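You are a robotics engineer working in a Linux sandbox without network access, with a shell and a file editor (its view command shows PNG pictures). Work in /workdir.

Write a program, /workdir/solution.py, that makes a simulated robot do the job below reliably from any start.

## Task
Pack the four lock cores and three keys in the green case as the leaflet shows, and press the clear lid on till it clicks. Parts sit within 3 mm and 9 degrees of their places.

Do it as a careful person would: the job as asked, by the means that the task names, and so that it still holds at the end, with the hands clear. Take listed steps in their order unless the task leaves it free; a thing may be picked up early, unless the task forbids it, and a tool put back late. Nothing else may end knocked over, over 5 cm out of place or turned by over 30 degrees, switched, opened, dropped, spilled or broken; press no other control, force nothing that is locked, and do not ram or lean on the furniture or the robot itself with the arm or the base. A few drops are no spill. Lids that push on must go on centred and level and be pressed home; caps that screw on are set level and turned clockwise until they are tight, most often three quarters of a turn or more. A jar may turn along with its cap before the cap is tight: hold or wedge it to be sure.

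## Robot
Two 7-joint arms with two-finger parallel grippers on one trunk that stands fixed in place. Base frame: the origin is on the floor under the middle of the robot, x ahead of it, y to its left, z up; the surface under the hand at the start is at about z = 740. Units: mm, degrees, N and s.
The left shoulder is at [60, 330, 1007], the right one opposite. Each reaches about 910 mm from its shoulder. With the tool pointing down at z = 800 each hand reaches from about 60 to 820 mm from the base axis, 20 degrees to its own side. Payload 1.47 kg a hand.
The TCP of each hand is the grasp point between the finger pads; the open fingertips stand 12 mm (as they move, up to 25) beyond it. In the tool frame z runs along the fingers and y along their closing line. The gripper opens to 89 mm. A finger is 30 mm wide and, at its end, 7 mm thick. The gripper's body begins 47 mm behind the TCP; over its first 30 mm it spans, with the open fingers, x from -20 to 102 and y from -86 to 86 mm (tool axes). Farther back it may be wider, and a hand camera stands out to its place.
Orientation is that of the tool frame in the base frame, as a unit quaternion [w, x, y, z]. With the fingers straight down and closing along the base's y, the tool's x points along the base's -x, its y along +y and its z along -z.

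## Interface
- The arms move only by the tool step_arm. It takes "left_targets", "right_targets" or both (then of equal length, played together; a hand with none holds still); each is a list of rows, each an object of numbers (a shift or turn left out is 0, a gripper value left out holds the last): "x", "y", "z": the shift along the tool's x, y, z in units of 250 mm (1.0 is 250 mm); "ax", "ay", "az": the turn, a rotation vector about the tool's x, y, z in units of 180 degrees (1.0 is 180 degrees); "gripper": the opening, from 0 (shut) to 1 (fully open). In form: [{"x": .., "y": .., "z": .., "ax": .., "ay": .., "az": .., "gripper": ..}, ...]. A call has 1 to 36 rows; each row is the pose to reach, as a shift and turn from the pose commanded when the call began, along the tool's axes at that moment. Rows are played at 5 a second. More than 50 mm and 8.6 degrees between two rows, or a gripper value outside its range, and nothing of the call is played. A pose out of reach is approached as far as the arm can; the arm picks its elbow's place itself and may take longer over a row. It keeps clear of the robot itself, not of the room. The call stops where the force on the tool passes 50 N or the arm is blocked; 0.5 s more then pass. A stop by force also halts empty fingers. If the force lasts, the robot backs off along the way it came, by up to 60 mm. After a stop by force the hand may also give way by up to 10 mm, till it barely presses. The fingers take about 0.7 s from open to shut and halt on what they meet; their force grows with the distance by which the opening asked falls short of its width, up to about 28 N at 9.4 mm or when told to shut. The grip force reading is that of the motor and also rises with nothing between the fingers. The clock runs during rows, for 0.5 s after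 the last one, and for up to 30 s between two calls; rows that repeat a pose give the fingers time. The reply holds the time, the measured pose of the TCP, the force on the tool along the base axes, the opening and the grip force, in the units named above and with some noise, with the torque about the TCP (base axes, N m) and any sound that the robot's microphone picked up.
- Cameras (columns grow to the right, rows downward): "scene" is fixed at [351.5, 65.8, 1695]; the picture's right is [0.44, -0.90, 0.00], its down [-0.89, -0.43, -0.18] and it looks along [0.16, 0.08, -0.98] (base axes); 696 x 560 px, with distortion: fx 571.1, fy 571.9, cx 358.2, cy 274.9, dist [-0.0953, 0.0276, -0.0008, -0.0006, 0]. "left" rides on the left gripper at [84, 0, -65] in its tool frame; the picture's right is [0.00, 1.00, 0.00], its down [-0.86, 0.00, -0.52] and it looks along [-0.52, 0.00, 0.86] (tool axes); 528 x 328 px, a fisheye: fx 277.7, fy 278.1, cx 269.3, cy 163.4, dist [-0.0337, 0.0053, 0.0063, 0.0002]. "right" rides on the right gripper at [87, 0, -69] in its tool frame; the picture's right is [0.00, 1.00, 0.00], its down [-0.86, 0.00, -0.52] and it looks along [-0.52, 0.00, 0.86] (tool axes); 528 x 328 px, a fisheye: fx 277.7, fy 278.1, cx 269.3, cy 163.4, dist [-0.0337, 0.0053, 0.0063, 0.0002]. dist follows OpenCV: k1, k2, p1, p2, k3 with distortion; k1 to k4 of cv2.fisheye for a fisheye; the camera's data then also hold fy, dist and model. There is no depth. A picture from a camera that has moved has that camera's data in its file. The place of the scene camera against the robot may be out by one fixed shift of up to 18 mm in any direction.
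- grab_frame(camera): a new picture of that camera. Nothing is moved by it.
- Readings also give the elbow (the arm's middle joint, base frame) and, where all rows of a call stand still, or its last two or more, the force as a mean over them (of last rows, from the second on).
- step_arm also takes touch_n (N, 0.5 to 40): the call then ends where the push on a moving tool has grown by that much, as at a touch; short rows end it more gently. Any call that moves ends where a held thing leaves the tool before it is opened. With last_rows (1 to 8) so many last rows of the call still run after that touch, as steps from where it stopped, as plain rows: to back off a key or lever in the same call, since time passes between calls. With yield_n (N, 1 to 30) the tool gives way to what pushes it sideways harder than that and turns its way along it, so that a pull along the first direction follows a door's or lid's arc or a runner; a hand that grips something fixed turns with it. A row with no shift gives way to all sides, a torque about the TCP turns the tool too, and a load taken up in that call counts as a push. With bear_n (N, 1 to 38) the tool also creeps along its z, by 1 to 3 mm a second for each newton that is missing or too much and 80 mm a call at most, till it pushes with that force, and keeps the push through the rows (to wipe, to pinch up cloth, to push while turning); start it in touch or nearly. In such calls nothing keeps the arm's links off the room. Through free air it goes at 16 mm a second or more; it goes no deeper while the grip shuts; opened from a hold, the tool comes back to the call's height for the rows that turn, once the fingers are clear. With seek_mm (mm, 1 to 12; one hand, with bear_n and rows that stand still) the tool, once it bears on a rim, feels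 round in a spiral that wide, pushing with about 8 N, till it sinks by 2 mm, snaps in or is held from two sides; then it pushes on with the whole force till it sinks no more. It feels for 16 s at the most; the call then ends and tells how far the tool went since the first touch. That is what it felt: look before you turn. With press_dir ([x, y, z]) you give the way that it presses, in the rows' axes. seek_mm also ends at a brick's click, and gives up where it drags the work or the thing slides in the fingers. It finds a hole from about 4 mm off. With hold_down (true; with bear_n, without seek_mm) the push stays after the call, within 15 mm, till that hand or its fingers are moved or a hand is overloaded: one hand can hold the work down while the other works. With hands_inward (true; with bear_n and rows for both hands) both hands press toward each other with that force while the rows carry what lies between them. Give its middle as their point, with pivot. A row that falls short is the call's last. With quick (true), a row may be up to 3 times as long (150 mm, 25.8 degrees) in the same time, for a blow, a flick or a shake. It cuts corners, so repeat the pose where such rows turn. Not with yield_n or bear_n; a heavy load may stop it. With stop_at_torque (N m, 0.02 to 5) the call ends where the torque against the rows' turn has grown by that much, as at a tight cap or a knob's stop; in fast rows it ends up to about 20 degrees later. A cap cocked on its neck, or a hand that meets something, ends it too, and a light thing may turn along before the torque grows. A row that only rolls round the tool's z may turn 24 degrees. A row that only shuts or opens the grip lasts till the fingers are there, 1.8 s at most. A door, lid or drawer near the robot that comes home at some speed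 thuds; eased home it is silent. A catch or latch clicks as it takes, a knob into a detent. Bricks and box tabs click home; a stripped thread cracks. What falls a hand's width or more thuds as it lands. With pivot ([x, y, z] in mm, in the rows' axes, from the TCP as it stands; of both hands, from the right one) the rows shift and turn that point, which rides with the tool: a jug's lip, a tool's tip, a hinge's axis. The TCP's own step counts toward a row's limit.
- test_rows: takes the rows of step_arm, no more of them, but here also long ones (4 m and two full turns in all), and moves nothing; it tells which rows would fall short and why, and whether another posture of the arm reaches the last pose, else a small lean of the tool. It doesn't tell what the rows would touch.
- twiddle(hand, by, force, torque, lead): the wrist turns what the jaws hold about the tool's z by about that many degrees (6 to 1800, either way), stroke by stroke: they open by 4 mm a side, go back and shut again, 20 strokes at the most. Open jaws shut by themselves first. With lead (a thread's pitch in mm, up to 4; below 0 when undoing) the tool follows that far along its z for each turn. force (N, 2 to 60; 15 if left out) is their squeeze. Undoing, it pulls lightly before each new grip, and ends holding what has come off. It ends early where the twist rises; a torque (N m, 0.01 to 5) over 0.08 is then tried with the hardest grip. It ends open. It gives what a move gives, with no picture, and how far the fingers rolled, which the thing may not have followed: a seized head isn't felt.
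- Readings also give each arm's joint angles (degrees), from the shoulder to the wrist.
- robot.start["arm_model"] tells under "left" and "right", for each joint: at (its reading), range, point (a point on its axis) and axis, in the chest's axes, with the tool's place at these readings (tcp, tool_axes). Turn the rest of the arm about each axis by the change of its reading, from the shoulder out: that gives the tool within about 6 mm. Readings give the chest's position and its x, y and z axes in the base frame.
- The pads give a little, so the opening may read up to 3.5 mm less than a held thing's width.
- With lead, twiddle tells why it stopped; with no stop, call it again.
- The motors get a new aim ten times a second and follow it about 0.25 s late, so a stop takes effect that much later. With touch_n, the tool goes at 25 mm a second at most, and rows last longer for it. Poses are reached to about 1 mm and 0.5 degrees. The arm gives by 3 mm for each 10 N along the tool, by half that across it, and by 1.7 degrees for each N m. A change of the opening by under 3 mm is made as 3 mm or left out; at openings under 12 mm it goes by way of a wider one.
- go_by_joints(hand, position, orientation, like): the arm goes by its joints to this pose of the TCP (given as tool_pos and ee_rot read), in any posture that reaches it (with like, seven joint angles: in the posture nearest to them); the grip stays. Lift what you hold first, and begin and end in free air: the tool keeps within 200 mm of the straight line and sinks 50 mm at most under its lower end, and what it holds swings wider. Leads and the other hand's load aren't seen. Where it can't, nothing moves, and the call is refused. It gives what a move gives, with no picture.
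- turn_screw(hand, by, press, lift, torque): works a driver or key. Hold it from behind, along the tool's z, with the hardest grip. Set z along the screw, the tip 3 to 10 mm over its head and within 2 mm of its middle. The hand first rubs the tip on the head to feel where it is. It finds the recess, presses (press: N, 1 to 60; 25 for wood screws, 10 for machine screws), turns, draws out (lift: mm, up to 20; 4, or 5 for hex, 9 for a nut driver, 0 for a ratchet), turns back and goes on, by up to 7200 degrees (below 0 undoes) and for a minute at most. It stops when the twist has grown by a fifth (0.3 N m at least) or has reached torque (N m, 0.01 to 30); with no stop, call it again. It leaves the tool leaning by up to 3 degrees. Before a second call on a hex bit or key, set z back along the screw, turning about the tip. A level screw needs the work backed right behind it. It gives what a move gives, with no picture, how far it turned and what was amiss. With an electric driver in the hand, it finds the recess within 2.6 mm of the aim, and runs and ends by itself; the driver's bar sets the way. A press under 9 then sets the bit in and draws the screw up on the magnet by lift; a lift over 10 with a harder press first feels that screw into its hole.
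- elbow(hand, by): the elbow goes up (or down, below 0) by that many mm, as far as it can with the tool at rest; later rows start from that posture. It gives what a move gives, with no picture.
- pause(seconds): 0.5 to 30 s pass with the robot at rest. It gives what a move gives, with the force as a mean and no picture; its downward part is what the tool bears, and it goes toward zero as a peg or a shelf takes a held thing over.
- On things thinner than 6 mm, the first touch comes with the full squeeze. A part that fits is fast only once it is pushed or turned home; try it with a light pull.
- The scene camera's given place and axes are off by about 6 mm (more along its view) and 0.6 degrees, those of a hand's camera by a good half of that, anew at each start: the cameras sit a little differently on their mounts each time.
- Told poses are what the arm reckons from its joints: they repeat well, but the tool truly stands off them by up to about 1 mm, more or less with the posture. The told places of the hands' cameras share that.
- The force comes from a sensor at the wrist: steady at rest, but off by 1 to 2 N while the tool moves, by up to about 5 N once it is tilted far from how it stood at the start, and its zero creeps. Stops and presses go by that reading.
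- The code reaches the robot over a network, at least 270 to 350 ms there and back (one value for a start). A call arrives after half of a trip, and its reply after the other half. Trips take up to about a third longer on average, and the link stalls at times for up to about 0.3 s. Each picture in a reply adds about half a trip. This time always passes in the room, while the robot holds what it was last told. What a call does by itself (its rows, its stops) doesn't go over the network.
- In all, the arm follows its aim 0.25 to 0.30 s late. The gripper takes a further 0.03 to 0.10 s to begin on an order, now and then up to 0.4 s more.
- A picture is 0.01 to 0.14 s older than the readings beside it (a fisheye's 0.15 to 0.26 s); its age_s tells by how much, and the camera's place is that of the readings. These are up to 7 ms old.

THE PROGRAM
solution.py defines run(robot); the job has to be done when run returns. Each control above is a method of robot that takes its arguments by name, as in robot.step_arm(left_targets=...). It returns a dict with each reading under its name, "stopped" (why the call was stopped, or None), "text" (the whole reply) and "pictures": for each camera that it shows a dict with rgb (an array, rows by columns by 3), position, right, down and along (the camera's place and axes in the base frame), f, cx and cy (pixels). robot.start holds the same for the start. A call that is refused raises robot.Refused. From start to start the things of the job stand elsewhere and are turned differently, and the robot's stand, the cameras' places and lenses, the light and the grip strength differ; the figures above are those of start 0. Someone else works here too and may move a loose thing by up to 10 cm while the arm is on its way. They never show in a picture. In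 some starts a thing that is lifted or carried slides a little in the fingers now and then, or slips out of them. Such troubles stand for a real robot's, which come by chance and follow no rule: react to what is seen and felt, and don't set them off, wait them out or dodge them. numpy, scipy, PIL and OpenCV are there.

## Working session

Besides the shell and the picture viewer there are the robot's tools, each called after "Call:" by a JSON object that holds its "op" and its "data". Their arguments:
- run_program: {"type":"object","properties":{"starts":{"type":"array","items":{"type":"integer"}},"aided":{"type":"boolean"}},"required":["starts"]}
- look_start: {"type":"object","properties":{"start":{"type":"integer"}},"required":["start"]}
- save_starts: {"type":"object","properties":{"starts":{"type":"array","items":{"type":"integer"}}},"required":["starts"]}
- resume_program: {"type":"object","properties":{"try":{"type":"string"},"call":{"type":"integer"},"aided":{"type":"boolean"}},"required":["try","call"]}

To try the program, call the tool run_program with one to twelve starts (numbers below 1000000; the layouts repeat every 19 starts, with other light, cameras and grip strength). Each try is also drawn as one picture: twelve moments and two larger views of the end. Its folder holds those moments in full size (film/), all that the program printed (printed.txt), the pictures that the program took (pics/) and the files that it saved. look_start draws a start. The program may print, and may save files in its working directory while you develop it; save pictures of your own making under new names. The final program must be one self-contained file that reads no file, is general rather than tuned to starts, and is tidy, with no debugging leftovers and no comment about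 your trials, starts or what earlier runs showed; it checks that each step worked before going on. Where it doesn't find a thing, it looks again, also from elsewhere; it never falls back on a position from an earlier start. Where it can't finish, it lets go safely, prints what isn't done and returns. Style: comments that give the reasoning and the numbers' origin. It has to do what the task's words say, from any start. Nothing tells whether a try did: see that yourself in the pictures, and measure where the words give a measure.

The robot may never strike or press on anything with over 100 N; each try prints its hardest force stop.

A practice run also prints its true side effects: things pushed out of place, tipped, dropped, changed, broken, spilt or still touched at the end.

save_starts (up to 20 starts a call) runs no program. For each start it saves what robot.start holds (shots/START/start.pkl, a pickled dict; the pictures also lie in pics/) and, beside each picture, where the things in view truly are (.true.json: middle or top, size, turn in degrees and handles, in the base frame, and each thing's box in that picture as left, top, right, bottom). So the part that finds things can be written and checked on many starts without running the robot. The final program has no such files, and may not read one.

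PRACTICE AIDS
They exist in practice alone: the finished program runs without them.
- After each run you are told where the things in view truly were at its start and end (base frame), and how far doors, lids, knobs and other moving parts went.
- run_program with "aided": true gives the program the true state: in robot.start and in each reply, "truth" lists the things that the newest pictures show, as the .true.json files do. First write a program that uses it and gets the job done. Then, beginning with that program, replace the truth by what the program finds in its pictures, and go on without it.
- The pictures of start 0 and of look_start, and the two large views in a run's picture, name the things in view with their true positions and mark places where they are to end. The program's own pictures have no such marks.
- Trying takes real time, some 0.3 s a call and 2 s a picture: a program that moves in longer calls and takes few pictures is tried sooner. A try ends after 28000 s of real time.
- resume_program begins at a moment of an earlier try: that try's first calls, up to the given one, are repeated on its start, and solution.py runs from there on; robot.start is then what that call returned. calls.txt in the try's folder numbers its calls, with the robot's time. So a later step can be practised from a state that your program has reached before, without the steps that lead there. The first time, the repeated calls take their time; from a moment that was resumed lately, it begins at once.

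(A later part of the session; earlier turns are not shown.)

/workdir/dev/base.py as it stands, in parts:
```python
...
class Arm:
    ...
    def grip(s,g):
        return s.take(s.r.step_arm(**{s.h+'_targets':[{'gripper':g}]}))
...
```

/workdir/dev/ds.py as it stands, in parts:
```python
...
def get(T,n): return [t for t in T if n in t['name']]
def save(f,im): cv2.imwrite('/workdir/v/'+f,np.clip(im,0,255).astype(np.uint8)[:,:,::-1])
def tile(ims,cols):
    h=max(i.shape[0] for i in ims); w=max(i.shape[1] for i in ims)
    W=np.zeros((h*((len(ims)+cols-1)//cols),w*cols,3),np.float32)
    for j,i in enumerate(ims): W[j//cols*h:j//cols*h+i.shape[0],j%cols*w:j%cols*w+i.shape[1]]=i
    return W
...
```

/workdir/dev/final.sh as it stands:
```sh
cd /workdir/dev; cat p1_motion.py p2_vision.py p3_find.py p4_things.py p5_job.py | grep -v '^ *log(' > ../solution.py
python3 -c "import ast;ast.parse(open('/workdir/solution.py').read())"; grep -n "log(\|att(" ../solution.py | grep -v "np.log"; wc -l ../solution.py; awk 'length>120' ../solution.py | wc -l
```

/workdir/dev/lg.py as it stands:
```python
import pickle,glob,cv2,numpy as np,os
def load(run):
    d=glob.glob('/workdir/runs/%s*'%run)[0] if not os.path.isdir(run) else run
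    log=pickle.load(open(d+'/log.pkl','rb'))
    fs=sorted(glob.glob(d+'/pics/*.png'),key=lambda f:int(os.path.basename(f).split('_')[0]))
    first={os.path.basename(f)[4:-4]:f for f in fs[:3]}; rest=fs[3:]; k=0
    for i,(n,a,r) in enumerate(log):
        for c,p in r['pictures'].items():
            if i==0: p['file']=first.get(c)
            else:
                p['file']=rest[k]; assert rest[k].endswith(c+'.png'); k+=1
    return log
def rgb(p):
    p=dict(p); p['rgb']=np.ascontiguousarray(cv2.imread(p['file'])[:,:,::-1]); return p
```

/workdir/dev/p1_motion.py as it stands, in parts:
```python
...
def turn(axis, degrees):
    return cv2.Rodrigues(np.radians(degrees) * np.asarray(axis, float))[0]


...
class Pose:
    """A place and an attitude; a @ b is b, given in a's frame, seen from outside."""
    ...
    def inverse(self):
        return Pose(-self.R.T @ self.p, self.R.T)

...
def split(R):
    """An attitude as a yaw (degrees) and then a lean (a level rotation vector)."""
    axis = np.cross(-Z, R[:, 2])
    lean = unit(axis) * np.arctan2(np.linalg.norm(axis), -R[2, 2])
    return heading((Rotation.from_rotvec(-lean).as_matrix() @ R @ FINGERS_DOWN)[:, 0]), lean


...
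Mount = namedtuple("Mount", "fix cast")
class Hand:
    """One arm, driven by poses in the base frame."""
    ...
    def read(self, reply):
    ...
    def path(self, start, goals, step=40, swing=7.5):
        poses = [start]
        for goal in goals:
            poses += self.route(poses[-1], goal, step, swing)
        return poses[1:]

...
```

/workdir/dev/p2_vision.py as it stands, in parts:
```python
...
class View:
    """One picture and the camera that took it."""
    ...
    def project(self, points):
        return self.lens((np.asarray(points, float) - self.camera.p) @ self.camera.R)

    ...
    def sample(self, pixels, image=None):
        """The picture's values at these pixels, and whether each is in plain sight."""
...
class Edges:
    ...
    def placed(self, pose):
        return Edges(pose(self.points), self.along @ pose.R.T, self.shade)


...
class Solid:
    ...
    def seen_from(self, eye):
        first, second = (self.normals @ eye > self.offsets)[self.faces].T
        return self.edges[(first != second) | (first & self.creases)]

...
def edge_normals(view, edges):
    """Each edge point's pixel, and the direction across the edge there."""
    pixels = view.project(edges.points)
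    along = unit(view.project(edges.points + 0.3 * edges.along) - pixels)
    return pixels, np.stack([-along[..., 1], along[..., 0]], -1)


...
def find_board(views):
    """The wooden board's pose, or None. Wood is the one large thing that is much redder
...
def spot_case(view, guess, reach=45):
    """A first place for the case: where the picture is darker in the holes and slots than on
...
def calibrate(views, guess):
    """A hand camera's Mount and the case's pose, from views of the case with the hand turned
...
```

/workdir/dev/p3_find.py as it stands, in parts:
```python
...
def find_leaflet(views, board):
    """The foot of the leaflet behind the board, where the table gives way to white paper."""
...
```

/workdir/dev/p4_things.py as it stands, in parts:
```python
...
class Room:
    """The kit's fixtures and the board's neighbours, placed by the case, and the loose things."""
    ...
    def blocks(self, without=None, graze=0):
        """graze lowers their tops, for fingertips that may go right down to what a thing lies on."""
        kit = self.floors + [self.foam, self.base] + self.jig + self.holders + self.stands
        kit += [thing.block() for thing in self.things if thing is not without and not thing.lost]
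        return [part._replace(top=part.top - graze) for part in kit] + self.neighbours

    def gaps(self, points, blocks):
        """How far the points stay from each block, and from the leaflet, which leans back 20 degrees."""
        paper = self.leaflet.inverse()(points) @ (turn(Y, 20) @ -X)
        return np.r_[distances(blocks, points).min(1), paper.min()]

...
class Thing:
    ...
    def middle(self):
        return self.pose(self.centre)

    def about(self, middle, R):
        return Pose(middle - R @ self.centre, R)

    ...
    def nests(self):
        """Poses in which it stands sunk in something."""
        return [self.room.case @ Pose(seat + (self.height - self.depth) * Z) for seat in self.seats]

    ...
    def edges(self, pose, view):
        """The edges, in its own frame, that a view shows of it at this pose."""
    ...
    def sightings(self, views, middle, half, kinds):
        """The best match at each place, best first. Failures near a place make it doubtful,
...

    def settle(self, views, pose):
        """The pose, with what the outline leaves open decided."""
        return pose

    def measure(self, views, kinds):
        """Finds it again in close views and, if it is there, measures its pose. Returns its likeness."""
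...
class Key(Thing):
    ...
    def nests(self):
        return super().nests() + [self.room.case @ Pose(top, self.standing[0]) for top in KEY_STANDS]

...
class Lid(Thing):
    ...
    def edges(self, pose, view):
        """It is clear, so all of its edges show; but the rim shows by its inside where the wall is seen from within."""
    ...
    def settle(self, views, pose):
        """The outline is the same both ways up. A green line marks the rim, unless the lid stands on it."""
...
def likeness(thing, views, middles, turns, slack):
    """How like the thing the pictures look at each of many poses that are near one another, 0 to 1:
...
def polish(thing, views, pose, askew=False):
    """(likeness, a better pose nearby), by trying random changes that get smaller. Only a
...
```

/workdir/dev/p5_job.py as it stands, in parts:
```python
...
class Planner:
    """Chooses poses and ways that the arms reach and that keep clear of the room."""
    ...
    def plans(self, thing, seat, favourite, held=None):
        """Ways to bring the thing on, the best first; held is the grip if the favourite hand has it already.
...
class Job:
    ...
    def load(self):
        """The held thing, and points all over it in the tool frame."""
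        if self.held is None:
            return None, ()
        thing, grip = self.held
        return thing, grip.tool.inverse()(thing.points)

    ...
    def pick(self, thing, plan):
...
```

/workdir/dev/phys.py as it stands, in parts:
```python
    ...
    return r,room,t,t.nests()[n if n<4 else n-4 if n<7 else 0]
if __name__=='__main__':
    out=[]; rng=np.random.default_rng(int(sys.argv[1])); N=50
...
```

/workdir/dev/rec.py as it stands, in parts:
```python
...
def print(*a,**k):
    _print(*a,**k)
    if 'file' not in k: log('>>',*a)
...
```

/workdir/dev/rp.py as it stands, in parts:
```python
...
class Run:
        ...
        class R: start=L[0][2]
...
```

View /workdir/dev/v206.png

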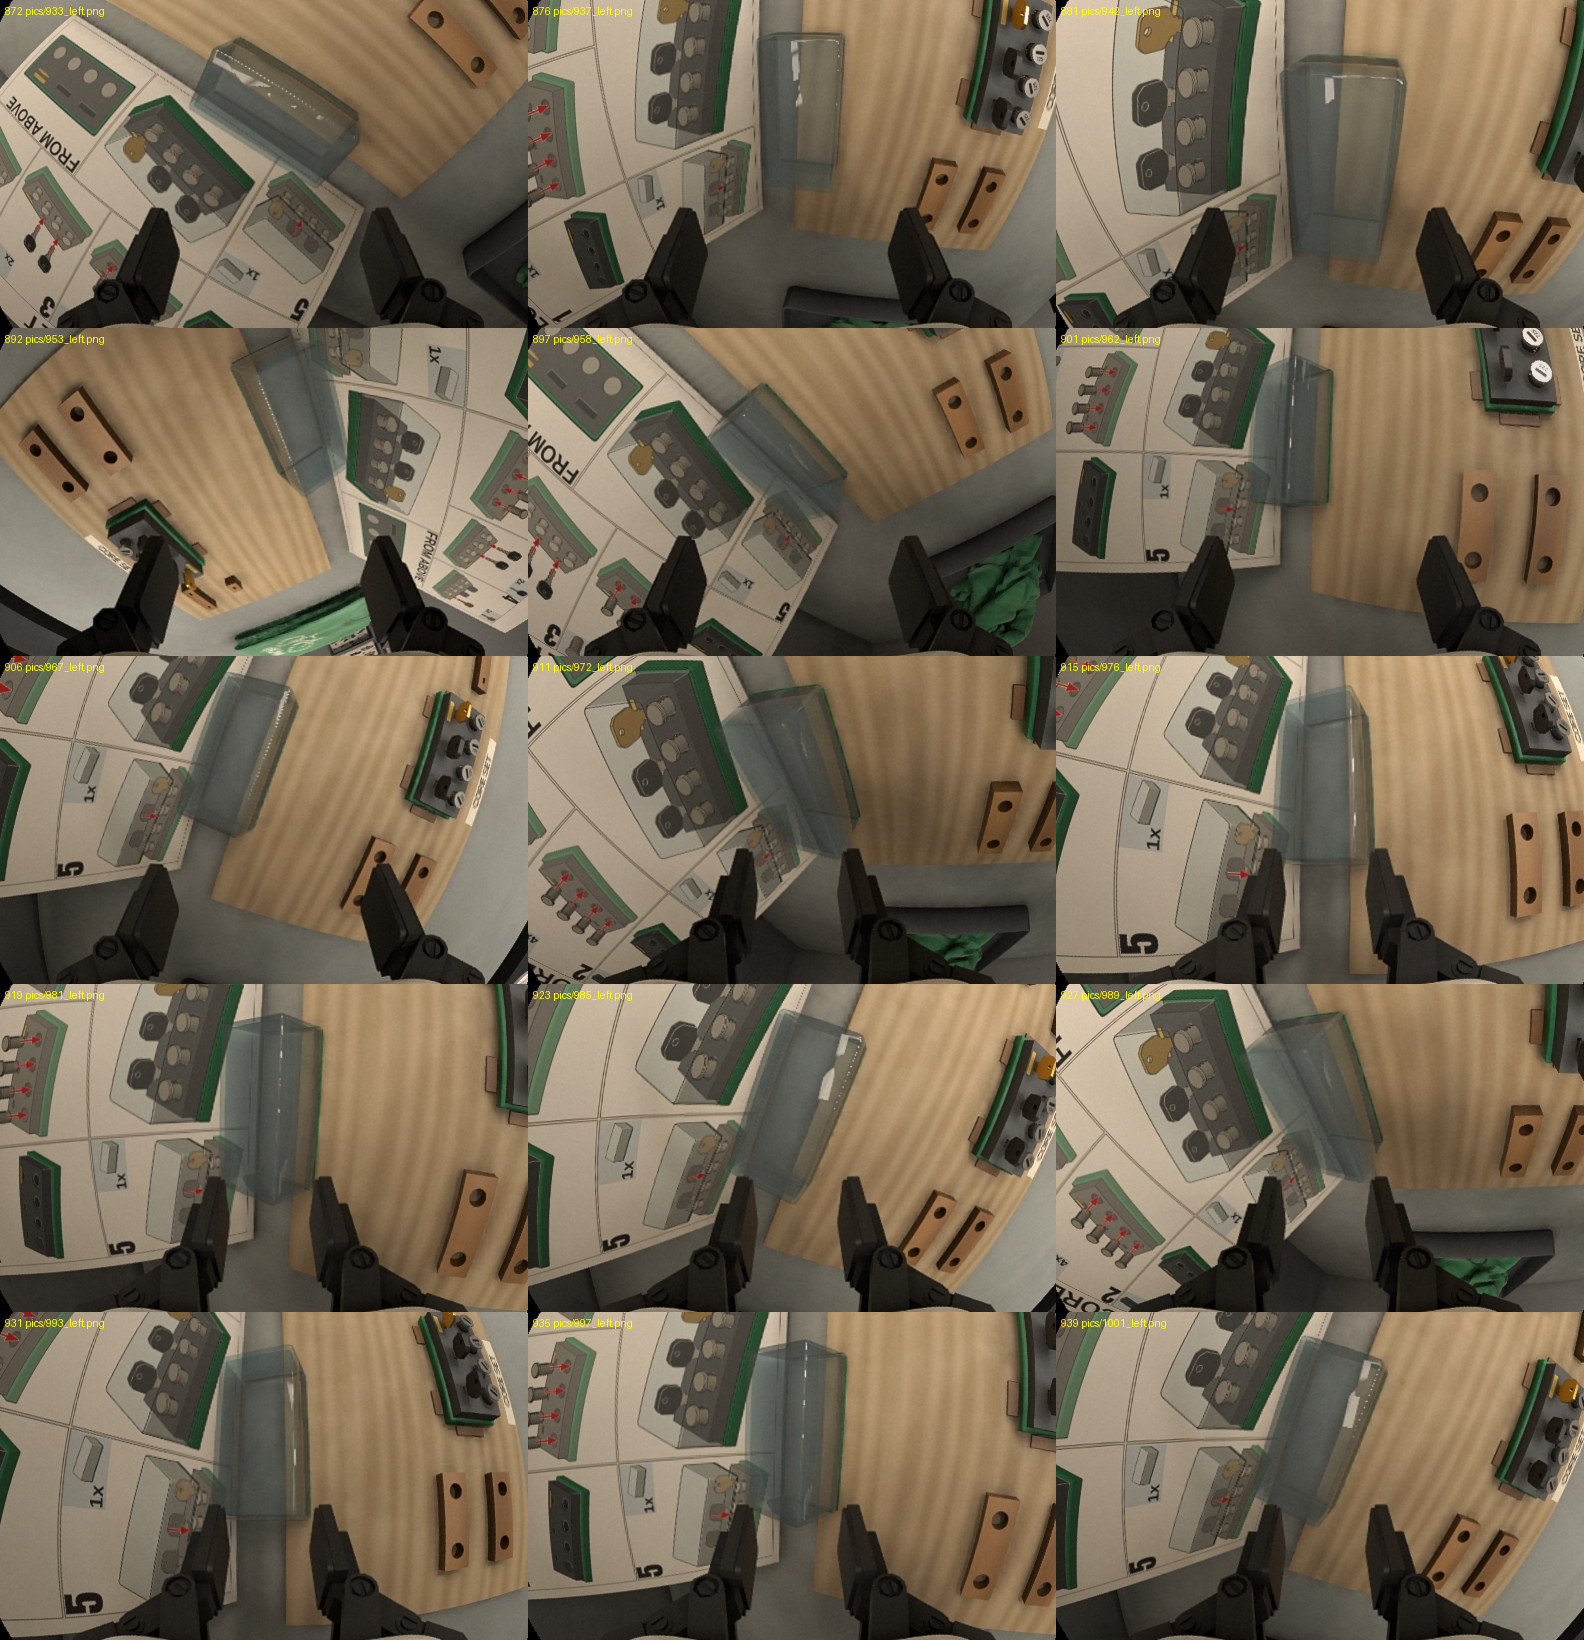

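```bash
cd /workdir/dev; cat > cl.py <<'E'
# rebuild views from a clean run's pics
from ds import *
import json,os
from PIL import Image
def att(p):
    y,l=split(p.R); return (int(round(y)),int(round(np.degrees(np.linalg.norm(l)))),int(round(np.degrees(np.arcsin(-p.R[2,0])))))
def log(*a): print(*a)
CAMT=Pose((84,0,-65),np.array([[0,1,0],[-0.857,0,-0.515],[-0.515,0,0.857]]).T)
class Clean:
    def __init__(s,name):
        d='/workdir/runs/'+name+'/'
        calls=[l.split() for l in open(d+'calls.txt')]
        s.grabs=[int(c[0]) for c in calls if c[3]=='grab_frame']
        pics=sorted([p for p in glob.glob(d+'pics/*.png') if not os.path.basename(p).startswith('000')],key=lambda p:int(os.path.basename(p).split('_')[0]))
        s.m=dict(zip(s.grabs,pics)); s.mount={}
        g=find_board([View(s.pic(s.grabs[0]))])@Pose((-50,0,27))
        s.case={}
        for k in('right','left'):
            sh=[i for i in s.grabs if k in s.m[i]][:5]; g=spot_case(s.view(sh[0]),g,60)
            s.mount[k],g=calibrate([s.view(i) for i in sh[1:]],g); s.case[k]=g
        s.room=Room(g)
    def pic(s,i):
        p=json.load(open(s.m[i][:-3]+'json')); p['rgb']=np.array(Image.open(s.m[i]).convert('RGB')); return p
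    def view(s,i,opening=88.8):
        p=s.pic(i); k='left' if 'left' in s.m[i] else 'right'
        cam=Pose(p['position'],np.array([p['right'],p['down'],p['along']]).T)
        return View(p,s.mount.get(k,Mount(Pose(),np.ones(3))),cam@CAMT.inverse(),opening)
def tilt(p): return round(np.degrees(np.arccos(np.clip(p.R[2,2],-1,1))),1)
E
cat > t_40.py <<'E'
from cl import *
r=Clean('027_start206'); room=r.room; print(room.case.p,room.case.yaw)
room.leaflet=find_leaflet([r.view(i) for i in r.grabs[6:10]+r.grabs[15:19]],room.board) or room.leaflet; print(room.leaflet.p,room.leaflet.yaw)
lid=Lid(room,Pose((761,92,796))); room.things=[lid]
def show(S): print([(round(s,2),p(lid.centre).round(1).tolist(),tilt(p),round(p.yaw)) for s,p in S[:4]])
V=[r.view(i) for i in (892,897,901,906)]
t=time.time(); show(lid.sightings(V,np.array([761,92,749.]),(70,70),3)); print(time.time()-t)
for ids in ((911,915,919,923),(927,931,935,939)):
    V=[r.view(i,40) for i in ids]
    show(lid.sightings(V,np.array([785,101,770.]),(18,18),3))
    for tl in (0,5,9,12,15):
        p=lid.about(np.array([785,101,770.]),turn(Y,tl)); s,q=polish(lid,V,p,True); print(tl,round(s,2),q(lid.centre).round(1),tilt(q),likeness(lid,V,q(lid.centre)[None],q.R[None],0).round(2).ravel())
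ims=[]
for v in V:
    im=v.rgb.copy(); px=v.project(q(lid.edges(q,v).points))
    for a in px: cv2.circle(im,tuple(int(round(x)) for x in a),1,(255,0,0),-1)
    ims.append(im)
save('a.png',tile(ims,2))
E
python3 t_40.py
```

```text
[589.73971069  19.77361164 776.        ] 0.011026119532897194
[808.73970663  19.81575645 740.        ] 0.011026119532897194
[(np.float64(0.58), [785.3, 99.8, 768.7], np.float64(12.3), 0), (np.float64(0.38), [835.2, 55.7, 769.4], np.float64(90.0), -9), (np.float64(0.37), [784.2, 59.2, 776.0], np.float64(90.0), -2), (np.float64(0.35), [733.4, 97.4, 782.5], np.float64(77.7), 173)]
8.873162508010864
[(np.float64(0.49), [784.7, 100.3, 769.6], np.float64(12.0), 0), (np.float64(0.26), [779.4, 71.5, 811.3], np.float64(90.0), 91), (np.float64(0.2), [804.4, 103.7, 778.4], np.float64(90.0), 6)]
0 0.43 [784.7 100.1 771. ] 6.1 [0.5  0.47 0.5  0.57]
5 0.49 [784.8 100.4 769.4] 11.9 [0.5  0.57 0.58 0.62]
9 0.48 [784.8 100.2 770. ] 12.3 [0.46 0.61 0.57 0.62]
12 0.49 [784.7 100.4 769.7] 12.6 [0.5  0.58 0.59 0.63]
15 0.49 [785.  100.4 769.7] 12.2 [0.48 0.58 0.6  0.61]
[(np.float64(0.5), [784.8, 100.4, 769.6], np.float64(11.7), 0), (np.float64(0.28), [791.9, 80.6, 811.3], np.float64(90.0), 90), (np.float64(0.2), [805.8, 99.8, 772.5], np.float64(0.0), 151)]
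0 0.44 [782.4 100.2 769.6] 6.6 [0.51 0.48 0.51 0.58]
5 0.46 [784.2 100.6 769.2] 8.4 [0.5  0.5  0.57 0.51]
9 0.51 [784.9 100.5 769.5] 11.8 [0.52 0.64 0.6  0.64]
12 0.51 [784.8 100.3 769.3] 11.6 [0.51 0.66 0.6  0.63]
15 0.5 [784.7 100.4 769.2] 11.7 [0.52 0.62 0.59 0.63]
```

View /workdir/v/a.png

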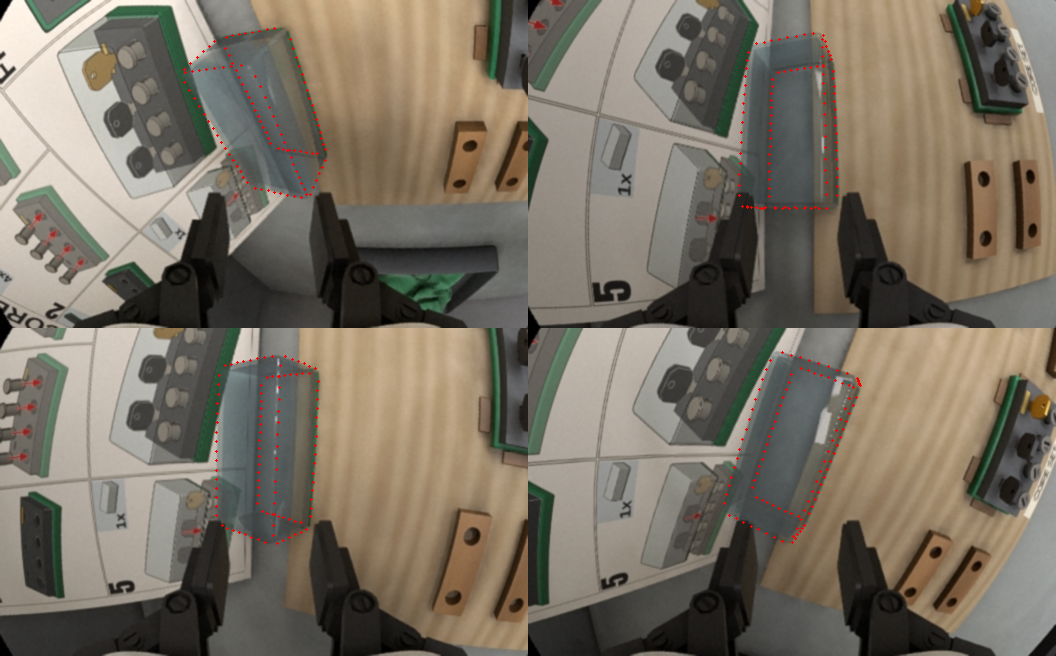

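```bash
cd /workdir/dev; cat > t_41.py <<'E'
from cl import *
from multiprocessing import Pool
def tinted(lid,views,pose,d=4):
    steps=[]
    for view in views:
        outline=lid.solids[0].seen_from(pose.inverse()(view.camera.p)).placed(pose)
        pixels,across=edge_normals(view,outline)
        inward=across*np.sign(((view.project(pose(lid.centre))-pixels)*across).sum(1))[:,None]
        rgb,seen=view.sample(pixels[:,None]+np.array([d,-d])[:,None]*inward[:,None])
        c=np.log(rgb[seen.all(1)]+10); c=c[:,0]-c[:,1]
        steps+=list(c)
    s=np.reshape(steps,(-1,3)); b=s@(-1,0,1); g=s@(-1,1,0)
    n=max(len(s),20)
    return [round(float(x),2) for x in (np.median(b) if len(s) else 0,np.clip(b/0.08,-1,1).sum()/n,(b>0.03).sum()/n,((b>0.03)&(s[:,0]<0)).sum()/n)]
TRUE={200:(748,-18),201:(731,10),202:(689,23),203:(824,135),204:(661,107),205:(673,-8),206:(761,92),207:(699,125),208:(734,-161),209:(643,25),210:(686,-23),211:(716,64),212:(617,-12)}
def job(a):
    n,ids,mid,half,kinds,true=a
    r=Clean(('026' if n<206 else '027')+'_start%d'%n); room=r.room; lid=Lid(room,room.case); room.things=[lid]
    V=[r.view(i,o) for i,o in ids] if ids else [r.view(i) for i in r.grabs[6:10]+r.grabs[15:19]]
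    if mid is None: mid,half=room.whole
    out=[]
    for s,p in lid.sightings(V,np.array(mid,float),half,kinds)[:4]:
        out.append(('T' if np.linalg.norm(p(lid.centre)[:2]-true)<6 else '-')+str((round(float(s),2),tinted(lid,V,p))).replace(' ',''))
    return n,' '.join(out)
if __name__=='__main__':
    J=[(n,None,None,None,1,t) for n,t in TRUE.items()]
    J+=[(206,[(i,40) for i in ids],(785,101,770),(18,18),3,(785,101)) for ids in ((911,915,919,923),(927,931,935,939))]
    J+=[(206,[(i,88.8) for i in (892,897,901,906)],(761,92,749),(135,135),3,(785,101))]
    J+=[(206,[(i,88.8) for i in (944,948,952,956,963,967,971,975)],None,None,2,(785,101))]
    J+=[(206,[(i,40) for i in ids],(590,20,785),(30,30),3,(785,101)) for ids in ((980,984,988,992),(1000,1004,1008,1012),(1016,1020,1024,1028))]
    for x in Pool(4).imap(job,J): print(*x)
E
nproc; OMP_NUM_THREADS=1 timeout 550 python3 t_41.py
```

```text
2
200 T(0.71,[0.15,0.93,0.97,0.96]) -(0.51,[0.03,0.34,0.48,0.32]) -(0.45,[-0.0,-0.07,0.24,0.14]) -(0.44,[-0.07,-0.67,0.0,0.0])
201 T(0.67,[0.15,0.95,0.97,0.94]) -(0.55,[0.04,0.47,0.58,0.35]) -(0.48,[-0.01,-0.09,0.21,0.16]) -(0.43,[0.03,0.39,0.52,0.46])
202 T(0.74,[0.14,0.99,0.99,0.95]) -(0.53,[0.03,0.37,0.53,0.37]) -(0.48,[-0.01,-0.15,0.2,0.17]) -(0.46,[0.02,0.32,0.48,0.47])
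203 T(0.71,[0.15,0.96,0.99,0.96]) -(0.53,[0.04,0.34,0.58,0.35]) -(0.5,[-0.01,-0.13,0.2,0.16]) -(0.49,[0.04,0.35,0.53,0.49])
204 T(0.77,[0.16,0.86,0.92,0.92]) -(0.54,[0.04,0.49,0.59,0.46]) -(0.49,[-0.02,-0.17,0.21,0.17]) -(0.46,[-0.04,-0.48,0.06,0.05])
205 T(0.79,[0.14,0.92,0.96,0.94]) -(0.48,[0.03,0.27,0.52,0.32]) -(0.47,[-0.02,-0.19,0.2,0.15]) -(0.46,[0.01,0.24,0.46,0.46])
206 T(0.72,[0.15,0.96,0.97,0.91]) -(0.53,[0.04,0.43,0.55,0.46]) -(0.52,[-0.01,-0.13,0.18,0.14]) -(0.47,[-0.04,-0.52,0.01,0.0])
207 T(0.72,[0.15,0.97,0.99,0.99]) -(0.52,[0.03,0.41,0.52,0.48]) -(0.48,[-0.0,-0.06,0.21,0.16]) -(0.44,[-0.03,-0.48,0.03,0.01])
208 T(0.7,[0.14,0.99,1.0,1.0]) -(0.51,[-0.01,-0.12,0.2,0.16]) -(0.48,[0.02,0.26,0.43,0.34]) -(0.48,[-0.03,-0.49,0.01,0.0])
209 T(0.74,[0.19,0.98,1.0,0.98]) -(0.56,[-0.05,-0.5,0.03,0.02]) -(0.55,[-0.05,-0.46,0.04,0.04]) -(0.49,[0.03,0.29,0.49,0.36])
210 T(0.8,[0.18,0.97,0.99,0.99]) -(0.51,[0.04,0.42,0.58,0.35]) -(0.46,[0.03,0.29,0.49,0.44]) -(0.44,[0.05,0.53,0.61,0.52])
211 T(0.65,[0.14,0.8,0.89,0.88]) -(0.55,[0.01,0.13,0.43,0.42]) -(0.54,[0.03,0.32,0.51,0.34]) -(0.5,[-0.03,-0.29,0.04,0.02])
212 T(0.77,[0.19,1.0,1.0,0.98]) -(0.55,[0.03,0.28,0.48,0.36]) -(0.49,[0.04,0.37,0.55,0.42]) -(0.48,[-0.0,-0.05,0.24,0.16])
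206 T(0.49,[0.12,0.78,0.89,0.86]) -(0.26,[0.0,0.02,0.28,0.2]) -(0.2,[0.01,0.15,0.36,0.29])
206 T(0.5,[0.12,0.78,0.89,0.86]) -(0.28,[0.01,0.3,0.42,0.35]) -(0.2,[0.01,0.22,0.37,0.3])
206 T(0.58,[0.13,0.71,0.85,0.8]) -(0.45,[0.01,0.13,0.42,0.28]) -(0.44,[0.03,0.36,0.52,0.47]) -(0.44,[0.02,0.15,0.42,0.21])
206 T(0.65,[0.14,0.78,0.88,0.84]) -(0.6,[-0.0,-0.09,0.35,0.32]) -(0.59,[-0.01,-0.21,0.25,0.19]) -(0.57,[-0.02,-0.3,0.16,0.06])
206 -(0.46,[-0.01,-0.13,0.26,0.07]) -(0.41,[0.05,0.42,0.56,0.47]) -(0.33,[0.02,0.17,0.42,0.34]) -(0.31,[0.01,0.22,0.41,0.26])
206 -(0.47,[-0.0,0.06,0.35,0.29]) -(0.45,[0.02,0.18,0.46,0.35]) -(0.44,[-0.01,-0.17,0.29,0.08]) -(0.27,[-0.0,0.02,0.3,0.17])
206 -(0.5,[0.01,0.15,0.46,0.36]) -(0.42,[0.01,0.15,0.42,0.31]) -(0.32,[0.0,0.08,0.36,0.19]) -(0.31,[0.01,0.16,0.42,0.2])
```

```bash
cd /workdir/dev; grep -c "def matches" p4_things.py; python3 - <<'E'
s=open('p4_things.py').read()
a='''    def settle(self, views, pose):
        """The outline is the same both ways up.'''
new='''    def tinted(self, views, pose):
        """The share of its outline across which the pictures turn bluer and darker toward the inside."""
        steps = []
        for view in views:
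            pixels, across = edge_normals(view, self.solids[0].seen_from(pose.inverse()(view.camera.p)).placed(pose))
            inward = across * np.sign(((view.project(pose(self.centre)) - pixels) * across).sum(1, keepdims=True))
            rgb, seen = view.sample(np.stack([pixels + 4 * inward, pixels - 4 * inward]))
            steps.append(np.subtract(*np.log(rgb[:, seen.all(0)] + 10)))
        red, _, blue = np.vstack(steps).T
        return ((blue - red > 0.03) & (red < 0)).sum() / max(len(red), 20)

    def matches(self, views, middle, half, kinds):
        """The case and the leaflet's drawings have such edges too, but only the lid tints what is behind it:
        along over 0.8 of its outline, where clutter gets to about half."""
        return [(score + 0.4 * (self.tinted(views, pose) - 0.65), pose)
                for score, pose in super().matches(views, middle, half, kinds)]

'''
if 'def tinted' not in s:
    assert s.count(a)==1
    open('p4_things.py','w').write(s.replace(a,new+a))
E
cd ../runs; grep -l "hunt lid" */log.txt; grep -h "measured lid" */log.txt | awk '{print}' | grep -v "tilt 0 " | wc -l; grep "measured lid" */log.txt | grep -v "tilt 0 " | cut -c1-130 | head -40
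```

```text
2
018_start86/log.txt
018_start89/log.txt
018_start90/log.txt
019_start92/log.txt
020_start100/log.txt
020_start105/log.txt
020_start98/log.txt
020_start99/log.txt
024_start118/log.txt
024_start125/log.txt
35
018_start86/log.txt:[494|864] measured lid 4 0.65  [756.7 -84.6 773.2] moved 46.3 tilt 180 -4
018_start86/log.txt:[530|945] measured lid 4 0.65  [ 489.6 -120.4  802.1] moved 1.2 tilt 90 -91
018_start86/log.txt:[557|1007] measured lid 4 0.58  [ 490.2 -120.3  802.4] moved 0.8 tilt 90 -90
018_start89/log.txt:[737|1396] measured lid 4 0.65  [801.4  50.9 772.7] moved 46.8 tilt 180 2
018_start89/log.txt:[759|1444] measured lid 4 0.67  [801.3  50.8 772.9] moved 0.2 tilt 180 -178
018_start89/log.txt:[781|1490] measured lid 4 0.67  [801.3  50.7 772.8] moved 0.1 tilt 180 2
018_start89/log.txt:[803|1536] measured lid 4 0.67  [801.3  50.8 772.8] moved 0.1 tilt 180 2
018_start89/log.txt:[825|1584] measured lid 4 0.68  [801.3  50.8 772.8] moved 0.1 tilt 180 -178
018_start89/log.txt:[847|1630] measured lid 4 0.67  [801.3  50.9 772.9] moved 0.2 tilt 180 2
018_start89/log.txt:[869|1677] measured lid 4 0.66  [801.4  50.8 772.7] moved 0.2 tilt 180 -178
018_start89/log.txt:[891|1723] measured lid 4 0.66  [801.4  50.9 772.8] moved 0.1 tilt 180 2
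018_start89/log.txt:[913|1770] measured lid 4 0.66  [801.2  50.8 772.8] moved 0.2 tilt 180 2
018_start89/log.txt:[935|1816] measured lid 4 0.67  [801.3  50.8 772.9] moved 0.1 tilt 180 -178
018_start89/log.txt:[957|1862] measured lid 4 0.66  [801.3  50.7 772.9] moved 0.2 tilt 180 -178
018_start89/log.txt:[979|1909] measured lid 4 0.66  [801.4  50.7 772.9] moved 0.0 tilt 180 2
018_start89/log.txt:[1001|1957] measured lid 4 0.67  [801.3  50.8 772.7] moved 0.2 tilt 180 -178
018_start90/log.txt:[492|924] measured lid 4 0.68  [686.1  34.8 772.8] moved 46.7 tilt 180 6
018_start90/log.txt:[530|1031] measured lid 4 0.75  [390.3  92.4 802.8] moved 3.7 tilt 90 89
020_start105/log.txt:[824|1412] measured lid 4 0.63  [771.8 -82.6 773.1] moved 46.4 tilt 180 160
020_start105/log.txt:[871|1492] measured lid 4 0.64  [771.7 -78.2 772.6] moved 46.9 tilt 180 161
020_start105/log.txt:[908|1557] measured lid 4 0.65  [ 491.2 -121.   802.5] moved 1.2 tilt 90 -90
020_start105/log.txt:[953|1627] measured lid 4 0.57  [ 491.8 -119.3  802.6] moved 47.1 tilt 90 -89
020_start105/log.txt:[970|1655] measured lid 4 0.57  [ 491.8 -119.5  802.6] moved 47.2 tilt 90 -89
020_start105/log.txt:[1003|1699] measured lid 4 0.43 LOST [584.6 -73.9 817.5] moved 0.0 tilt 90 0
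020_start105/log.txt:[1075|1820] measured lid 4 0.47 LOST [544.8 -69.4 778.4] moved 0.0 tilt 90 114
020_start105/log.txt:[1120|1892] measured lid 4 0.28 LOST [ 491.8 -119.5  802.6] moved 0.0 tilt 90 -89
020_start105/log.txt:[1162|1963] measured lid 4 0.46 LOST [538.9 -71.3 778.4] moved 0.0 tilt 90 114
020_start105/log.txt:[1229|2094] measured lid 4 0.36 LOST [839.4 -26.1 778.4] moved 0.0 tilt 90 -2
020_start105/log.txt:[1394|2377] measured lid 4 0.51  [542.4 -70.6 779.2] moved 48.5 tilt 90 -68
020_start105/log.txt:[1410|2397] measured lid 4 0.37 LOST [ 586.  -157.1  792.4] moved 0.0 tilt 90 0
020_start105/log.txt:[1448|2459] measured lid 4 0.65  [490.9  40.  801.2] moved 1.5 tilt 90 -121
020_start98/log.txt:[609|945] measured lid 4 0.66  [661.2 -22.9 772.9] moved 46.6 tilt 180 10
020_start98/log.txt:[645|1012] measured lid 4 0.59  [391.1   7.8 802.2] moved 2.6 tilt 90 -60
024_start118/log.txt:[1149|1877] measured lid 4 0.64  [659.7  17.2 772.6] moved 46.9 tilt 180 -172
024_start118/log.txt:[1187|1952] measured lid 4 0.75  [392.1  89.7 801.8] moved 1.9 tilt 90 90
```

```bash
cd /workdir/dev; cat > t_42.py <<'E'
from rp import *
import re,os
from multiprocessing import Pool
def job(name):
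    out=[]
    r=Run(name); lid=Lid(r.room,r.room.case); r.room.things=[lid]; seen=[]
    for l in open('/workdir/runs/%s/log.txt'%name):
        m=re.match(r'\[(\d+)\|\d+\] measured lid (\d) ([\d.]+) (LOST)? ?\[(.*?)\].*tilt (\d+)',l)
        if not m: continue
        i,n=int(m[1]),int(m[2]); mid=np.array(m[5].split(),float)
        if n<2 or sum(np.linalg.norm(mid-q)<5 for q in seen)>=1: continue
        seen.append(mid)
        V=[r.view(x) for x in [x for x in r.shots if x['i']<=i][-n:]]
        S=lid.sightings(V,mid,(18,18),1 if n==2 else 3)[:2]
        tr=[t['centre'] for v in V for t in (v.shot['truth'] or []) if t['name']=='case lid']
        out.append('%s %d old %s %s n=%d true %s | '%(name,i,m[3],m[4] or '',n,np.round(tr[-1]).astype(int).tolist() if tr else None)+' '.join('%.2f t%.2f %s tilt %d;'%(s,lid.tinted(V,p),p(lid.centre).round().astype(int).tolist(),np.degrees(np.arccos(np.clip(p.R[2,2],-1,1)))) for s,p in S))
    return out
if __name__=='__main__':
    for o in Pool(2).imap(job,sys.argv[1:]): print(*o,sep='\n',flush=True)
E
OMP_NUM_THREADS=1 timeout 570 python3 t_42.py 018_start86 018_start89 018_start90 019_start92 020_start100 020_start105 020_start98 020_start99 024_start118 024_start125
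```

```text
018_start86 446 old 0.67  n=2 true [747, -18, 772] | 0.78 t0.94 [747, -18, 772] tilt 0; 0.03 t0.24 [730, -27, 800] tilt 0;
018_start86 494 old 0.65  n=4 true [757, -84, 772] | 0.77 t0.92 [757, -85, 772] tilt 0; 0.08 t0.25 [757, -70, 811] tilt 90;
018_start86 530 old 0.65  n=4 true [491, -120, 802] | 0.73 t0.84 [490, -120, 802] tilt 90; 0.09 t0.29 [498, -92, 764] tilt 0;
018_start86 583 old 0.7  n=2 true [491, -118, 763] | 0.79 t0.87 [490, -117, 764] tilt 0; 0.00 t0.12 [517, -111, 772] tilt 0;
018_start89 688 old 0.67  n=2 true [824, 135, 772] | 0.78 t0.92 [824, 134, 772] tilt 0; 0.03 t0.20 [841, 144, 772] tilt 0;
018_start89 737 old 0.65  n=4 true [801, 52, 772] | 0.78 t0.98 [802, 51, 772] tilt 0; 0.04 t0.24 [771, 32, 779] tilt 0;
018_start90 442 old 0.65  n=2 true [661, 107, 772] | 0.77 t0.93 [661, 107, 772] tilt 0; 0.08 t0.30 [644, 99, 772] tilt 0;
018_start90 492 old 0.68  n=4 true [686, 35, 772] | 0.76 t0.87 [686, 35, 772] tilt 0; 0.07 t0.30 [703, 41, 778] tilt 89;
018_start90 530 old 0.75  n=4 true [390, 93, 802] | 0.84 t0.90 [390, 92, 802] tilt 90; 0.04 t0.26 [386, 89, 774] tilt 14;
018_start90 559 old 0.71  n=2 true [391, -71, 763] | 0.78 t0.81 [392, -71, 764] tilt 0; 0.04 t0.21 [412, -74, 765] tilt 0;
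019_start92 617 old 0.72  n=2 true [761, 92, 772] | 0.84 t0.95 [760, 92, 772] tilt 0; 0.02 t0.30 [779, 95, 772] tilt 0;
019_start92 667 old 0.78  n=4 true [673, 53, 772] | 0.91 t0.96 [673, 54, 772] tilt 0; 0.13 t0.24 [664, 53, 800] tilt 0;
020_start100 691 old 0.72  n=2 true [824, 117, 772] | 0.83 t0.93 [823, 118, 772] tilt 0; 0.13 t0.35 [842, 91, 772] tilt 0;
020_start100 766 old 0.76  n=2 true [543, 11, 763] | 0.88 t0.94 [542, 12, 764] tilt 0; 0.05 t0.27 [562, 18, 770] tilt 0;
020_start105 776 old 0.67  n=2 true [748, -18, 772] | 0.77 t0.91 [748, -16, 772] tilt 0;
020_start105 824 old 0.63  n=4 true [772, -84, 772] | 0.73 t0.90 [772, -82, 772] tilt 0; 0.06 t0.25 [784, -101, 778] tilt 90;
020_start105 908 old 0.65  n=4 true [491, -122, 802] | 0.73 t0.84 [491, -120, 802] tilt 89; 0.06 t0.18 [508, -106, 788] tilt 14;
020_start105 986 old 0.43 LOST n=4 true [542, -72, 780] | 0.24 t0.28 [583, -85, 778] tilt 14; 0.19 t0.08 [590, -90, 795] tilt 84;
020_start105 1003 old 0.43 LOST n=4 true [542, -72, 780] | 0.23 t0.15 [589, -96, 792] tilt 84; 0.23 t0.23 [587, -78, 785] tilt 90;
020_start105 1058 old 0.52  n=4 true [542, -72, 780] | 0.33 t0.18 [640, -77, 800] tilt 0; 0.28 t0.26 [645, -83, 779] tilt 0;
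020_start105 1075 old 0.47 LOST n=4 true [542, -72, 780] | 0.47 t0.66 [542, -70, 778] tilt 90; 0.11 t0.36 [540, -69, 811] tilt 89;
020_start105 1091 old 0.35 LOST n=4 true [542, -72, 780] | 0.23 t0.38 [846, -183, 769] tilt 89; 0.14 t0.17 [863, -179, 785] tilt 22;
020_start105 1162 old 0.46 LOST n=4 true [542, -72, 780] | 0.47 t0.74 [542, -69, 777] tilt 86; 0.09 t0.28 [548, -74, 800] tilt 89;
020_start105 1212 old 0.42 LOST n=2 true [542, -72, 780] | 0.11 t0.12 [888, -35, 764] tilt 0; 0.05 t0.15 [869, -23, 765] tilt 0;
020_start105 1229 old 0.36 LOST n=4 true [542, -72, 780] | 0.29 t0.48 [842, -27, 778] tilt 89; 0.11 t0.11 [871, -33, 778] tilt 90;
020_start105 1297 old 0.49 LOST n=4 true [542, -72, 780] | 0.31 t0.33 [631, -79, 796] tilt 15; 0.30 t0.35 [645, -77, 779] tilt 0;
020_start105 1377 old 0.5 LOST n=4 true [542, -72, 780] | 0.32 t0.34 [632, -77, 796] tilt 15; 0.25 t0.31 [645, -81, 779] tilt 0;
020_start105 1410 old 0.37 LOST n=4 true [542, -72, 780] | 0.18 t0.17 [581, -139, 779] tilt 15; 0.12 t0.07 [590, -145, 799] tilt 83;
020_start105 1448 old 0.65  n=4 true [491, 39, 802] | 0.70 t0.78 [491, 40, 802] tilt 90; 0.04 t0.18 [511, 36, 772] tilt 0;
020_start105 1476 old 0.73  n=2 true [490, -39, 763] | 0.84 t0.91 [490, -38, 764] tilt 0; 0.08 t0.25 [511, -31, 764] tilt 0;
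020_start105 1520 old 0.74  n=4 true [463, -24, 763] | 0.82 t0.86 [464, -23, 764] tilt 0; 0.05 t0.21 [464, -54, 802] tilt 89;
020_start98 525 old 0.25 LOST n=2 true [681, -34, 772] | 0.05 t0.20 [594, -22, 800] tilt 0; 0.02 t0.07 [604, -5, 800] tilt 0;
020_start98 560 old 0.73  n=4 true [681, -34, 772] | 0.84 t0.91 [680, -35, 772] tilt 0; 0.07 t0.29 [673, -21, 811] tilt 89;
020_start98 609 old 0.66  n=4 true [662, -22, 772] | 0.78 t0.94 [662, -23, 772] tilt 0; 0.09 t0.28 [679, -15, 772] tilt 0;
020_start98 645 old 0.59  n=4 true [392, 8, 802] | 0.67 t0.86 [391, 8, 802] tilt 89; 0.07 t0.26 [420, -16, 772] tilt 0;
020_start98 674 old 0.72  n=2 true [390, -69, 763] | 0.79 t0.83 [390, -69, 764] tilt 0; 0.00 t0.16 [410, -73, 772] tilt 0;
020_start99 970 old 0.71  n=2 true [673, 146, 772] | 0.82 t0.93 [672, 146, 772] tilt 0; 0.01 t0.15 [692, 140, 772] tilt 0;
020_start99 1018 old 0.72  n=4 true [652, 111, 772] | 0.83 t0.92 [652, 112, 772] tilt 0; 0.05 t0.21 [628, 115, 772] tilt 0;
024_start118 1100 old 0.67  n=2 true [673, 146, 772] | 0.79 t0.95 [673, 145, 772] tilt 0;
024_start118 1149 old 0.64  n=4 true [660, 18, 772] | 0.72 t0.85 [660, 17, 772] tilt 0; 0.11 t0.25 [674, 17, 787] tilt 29;
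024_start118 1187 old 0.75  n=4 true [391, 91, 802] | 0.87 t0.93 [392, 90, 802] tilt 89; 0.07 t0.25 [388, 85, 778] tilt 15;
024_start118 1213 old 0.72  n=2 true [390, 11, 763] | 0.85 t0.97 [391, 9, 764] tilt 0; 0.01 t0.15 [402, -20, 772] tilt 0;
024_start125 725 old 0.57  n=2 true [731, 10, 772] | 0.69 t0.96 [730, 11, 772] tilt 0;
024_start125 775 old 0.64  n=4 true [701, -12, 772] | 0.74 t0.91 [702, -11, 772] tilt 0; 0.06 t0.30 [682, -36, 811] tilt 89;
```

```bash
cd /workdir/dev; sed -i 's/(self.tinted(views, pose) - 0.65)/(self.tinted(views, pose) - 0.5)/' p4_things.py; cat > t_43.py <<'E'
from cl import *
r=Clean('027_start206'); room=r.room
room.leaflet=find_leaflet([r.view(i) for i in r.grabs[6:10]+r.grabs[15:19]],room.board) or room.leaflet
st=lg.load('024_start125')[0][2]
class R: start=st
hands=[Hand(R,k) for k in('left','right')]
lid=Lid(room,Pose((785,101,793))); room.things=[lid]
V=[r.view(i,40) for i in (927,931,935,939)]
print(lid.measure(V,3),lid.middle.round(1),tilt(lid.pose)); lid.lost=False
pts=lid.pose(lid.points); print('gap to leaflet',room.gaps(pts,room.blocks(lid))[-1])
pl=Planner(room,hands); t=time.time()
for k,p in enumerate(itertools.islice(pl.plans(lid,lid.nests()[0],hands[0]),6)):
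    print(round(p.cost,1),p.hand.side,p.grip.hold,att(p.pick),p.pick.p.round(),p.grip.shift,p.final)
print(time.time()-t)
# where does the leaflet stand?
im=[]
for i in (931,935,939,906):
    v=r.view(i,40); a=v.rgb.copy()
    for h in (0,50,100):
        for y in range(-200,201,10):
            q=v.project(room.leaflet((h*np.tan(np.radians(20)),y,h))); cv2.circle(a,tuple(int(round(x)) for x in q),2 if y%50==0 else 1,(255,0,0),-1)
    im.append(a)
save('a.png',tile(im,2))
E
python3 t_43.py; cat ../shots/0/*scene*.true.json 2>/dev/null | head -c 600; ls ../shots | head -3
```

```text
0.6490566586836831 [784.2 100.3 769.4] 11.7
gap to leaflet -0.11633683603160516
32.9 left Hold(point=None, axis=None, width=0, opening=0, release=0, bite=0, cost=16) (-165, 25, -25) [752. 180. 778.] [ 16.83532013 -62.78194005   0.        ] False
33.0 left Hold(point=None, axis=None, width=0, opening=0, release=0, bite=0, cost=16) (-165, 25, -25) [752. 180. 778.] [ 12.95024625 -48.29380004   0.        ] False
33.4 left Hold(point=None, axis=None, width=0, opening=0, release=0, bite=0, cost=16) (150, 25, -25) [732.  30. 778.] [32.48916652 56.29790457  0.        ] False
33.4 left Hold(point=None, axis=None, width=0, opening=0, release=0, bite=0, cost=16) (-150, 25, -25) [732. 170. 778.] [ 25.00833252 -43.29645834   0.        ] False
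33.5 left Hold(point=None, axis=None, width=0, opening=0, release=0, bite=0, cost=16) (150, 25, -25) [732.  30. 778.] [24.99166655 43.30608044  0.        ] False
33.7 left Hold(point=None, axis=None, width=0, opening=0, release=0, bite=0, cost=16) (-150, 25, -25) [732. 170. 778.] [ 17.50583277 -30.30752083   0.        ] False
3.0007457733154297
0
1
10
```

View /workdir/v/a.png

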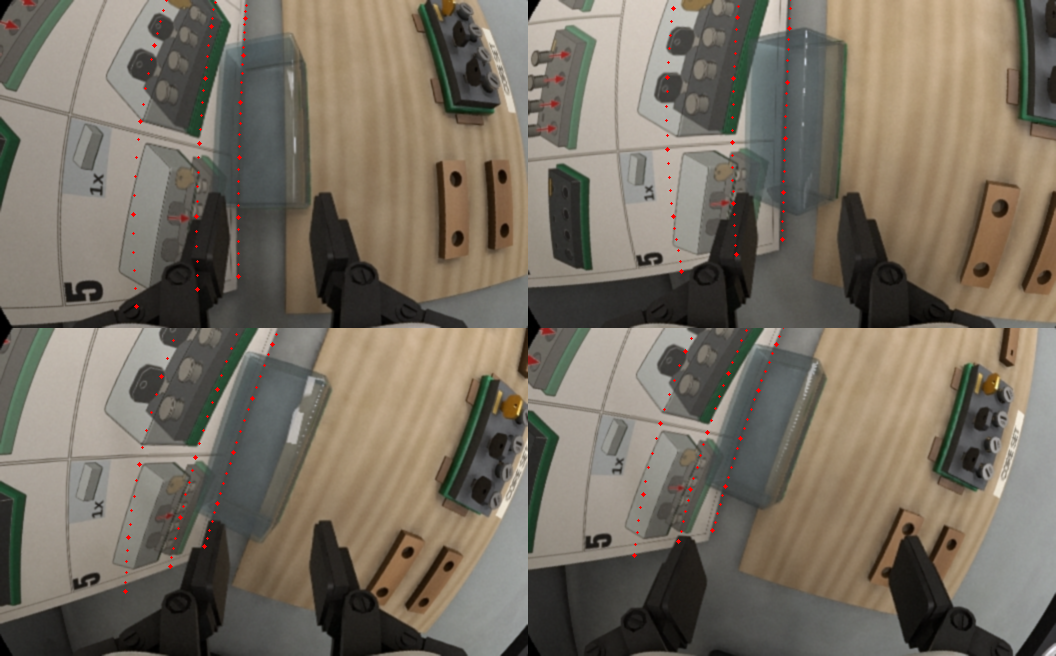

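```bash
cd /workdir/dev; cat > t_44.py <<'E'
from cl import *
im=[]
for n in (200,201,202,203,205,207,209,211,212):
    r=Clean(('026' if n<206 else '027')+'_start%d'%n); room=r.room
    lf=find_leaflet([r.view(i) for i in r.grabs[6:10]+r.grabs[15:19]],room.board)
    print(n,room.board.p.round(),None if lf is None else ((room.board.inverse()@lf).p.round(),round(lf.yaw)))
    lf=lf or room.leaflet
    v=View(r.pic(r.grabs[0])); a=v.rgb.copy()
    for h in range(0,300,20):
        for y in (-225,225):
            q=v.project(lf((h*np.tan(np.radians(20)),y,h))); cv2.circle(a,tuple(int(round(x)) for x in q),2,(255,0,0),-1)
    for y in (-380,-300,300,380):
        q=v.project(lf((50,y,0))); cv2.circle(a,tuple(int(round(x)) for x in q),3,(0,0,255),-1)
    im.append(cv2.resize(a,None,fx=.62,fy=.62,interpolation=cv2.INTER_AREA))
save('a.png',tile(im,3))
E
python3 t_44.py
```

```text
200 [690. -80. 749.] (array([165.,   0.,  -9.]), -5)
201 [641. -80. 749.] (array([173.,   0.,  -9.]), -1)
202 [590. -30. 749.] (array([172.,  -0.,  -9.]), 0)
203 [740.  20. 749.] (array([169.,   0.,  -9.]), 0)
205 [590. -80. 749.] (array([173.,  -0.,  -9.]), 2)
207 [590.  20. 749.] (array([176.,   0.,  -9.]), -1)
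209 [591.  71. 749.] (array([161.,  -0.,  -9.]), 1)
211 [640. -80. 749.] (array([166.,   0.,  -9.]), -1)
212 [590. -29. 749.] (array([158.,   0.,  -9.]), -2)
```

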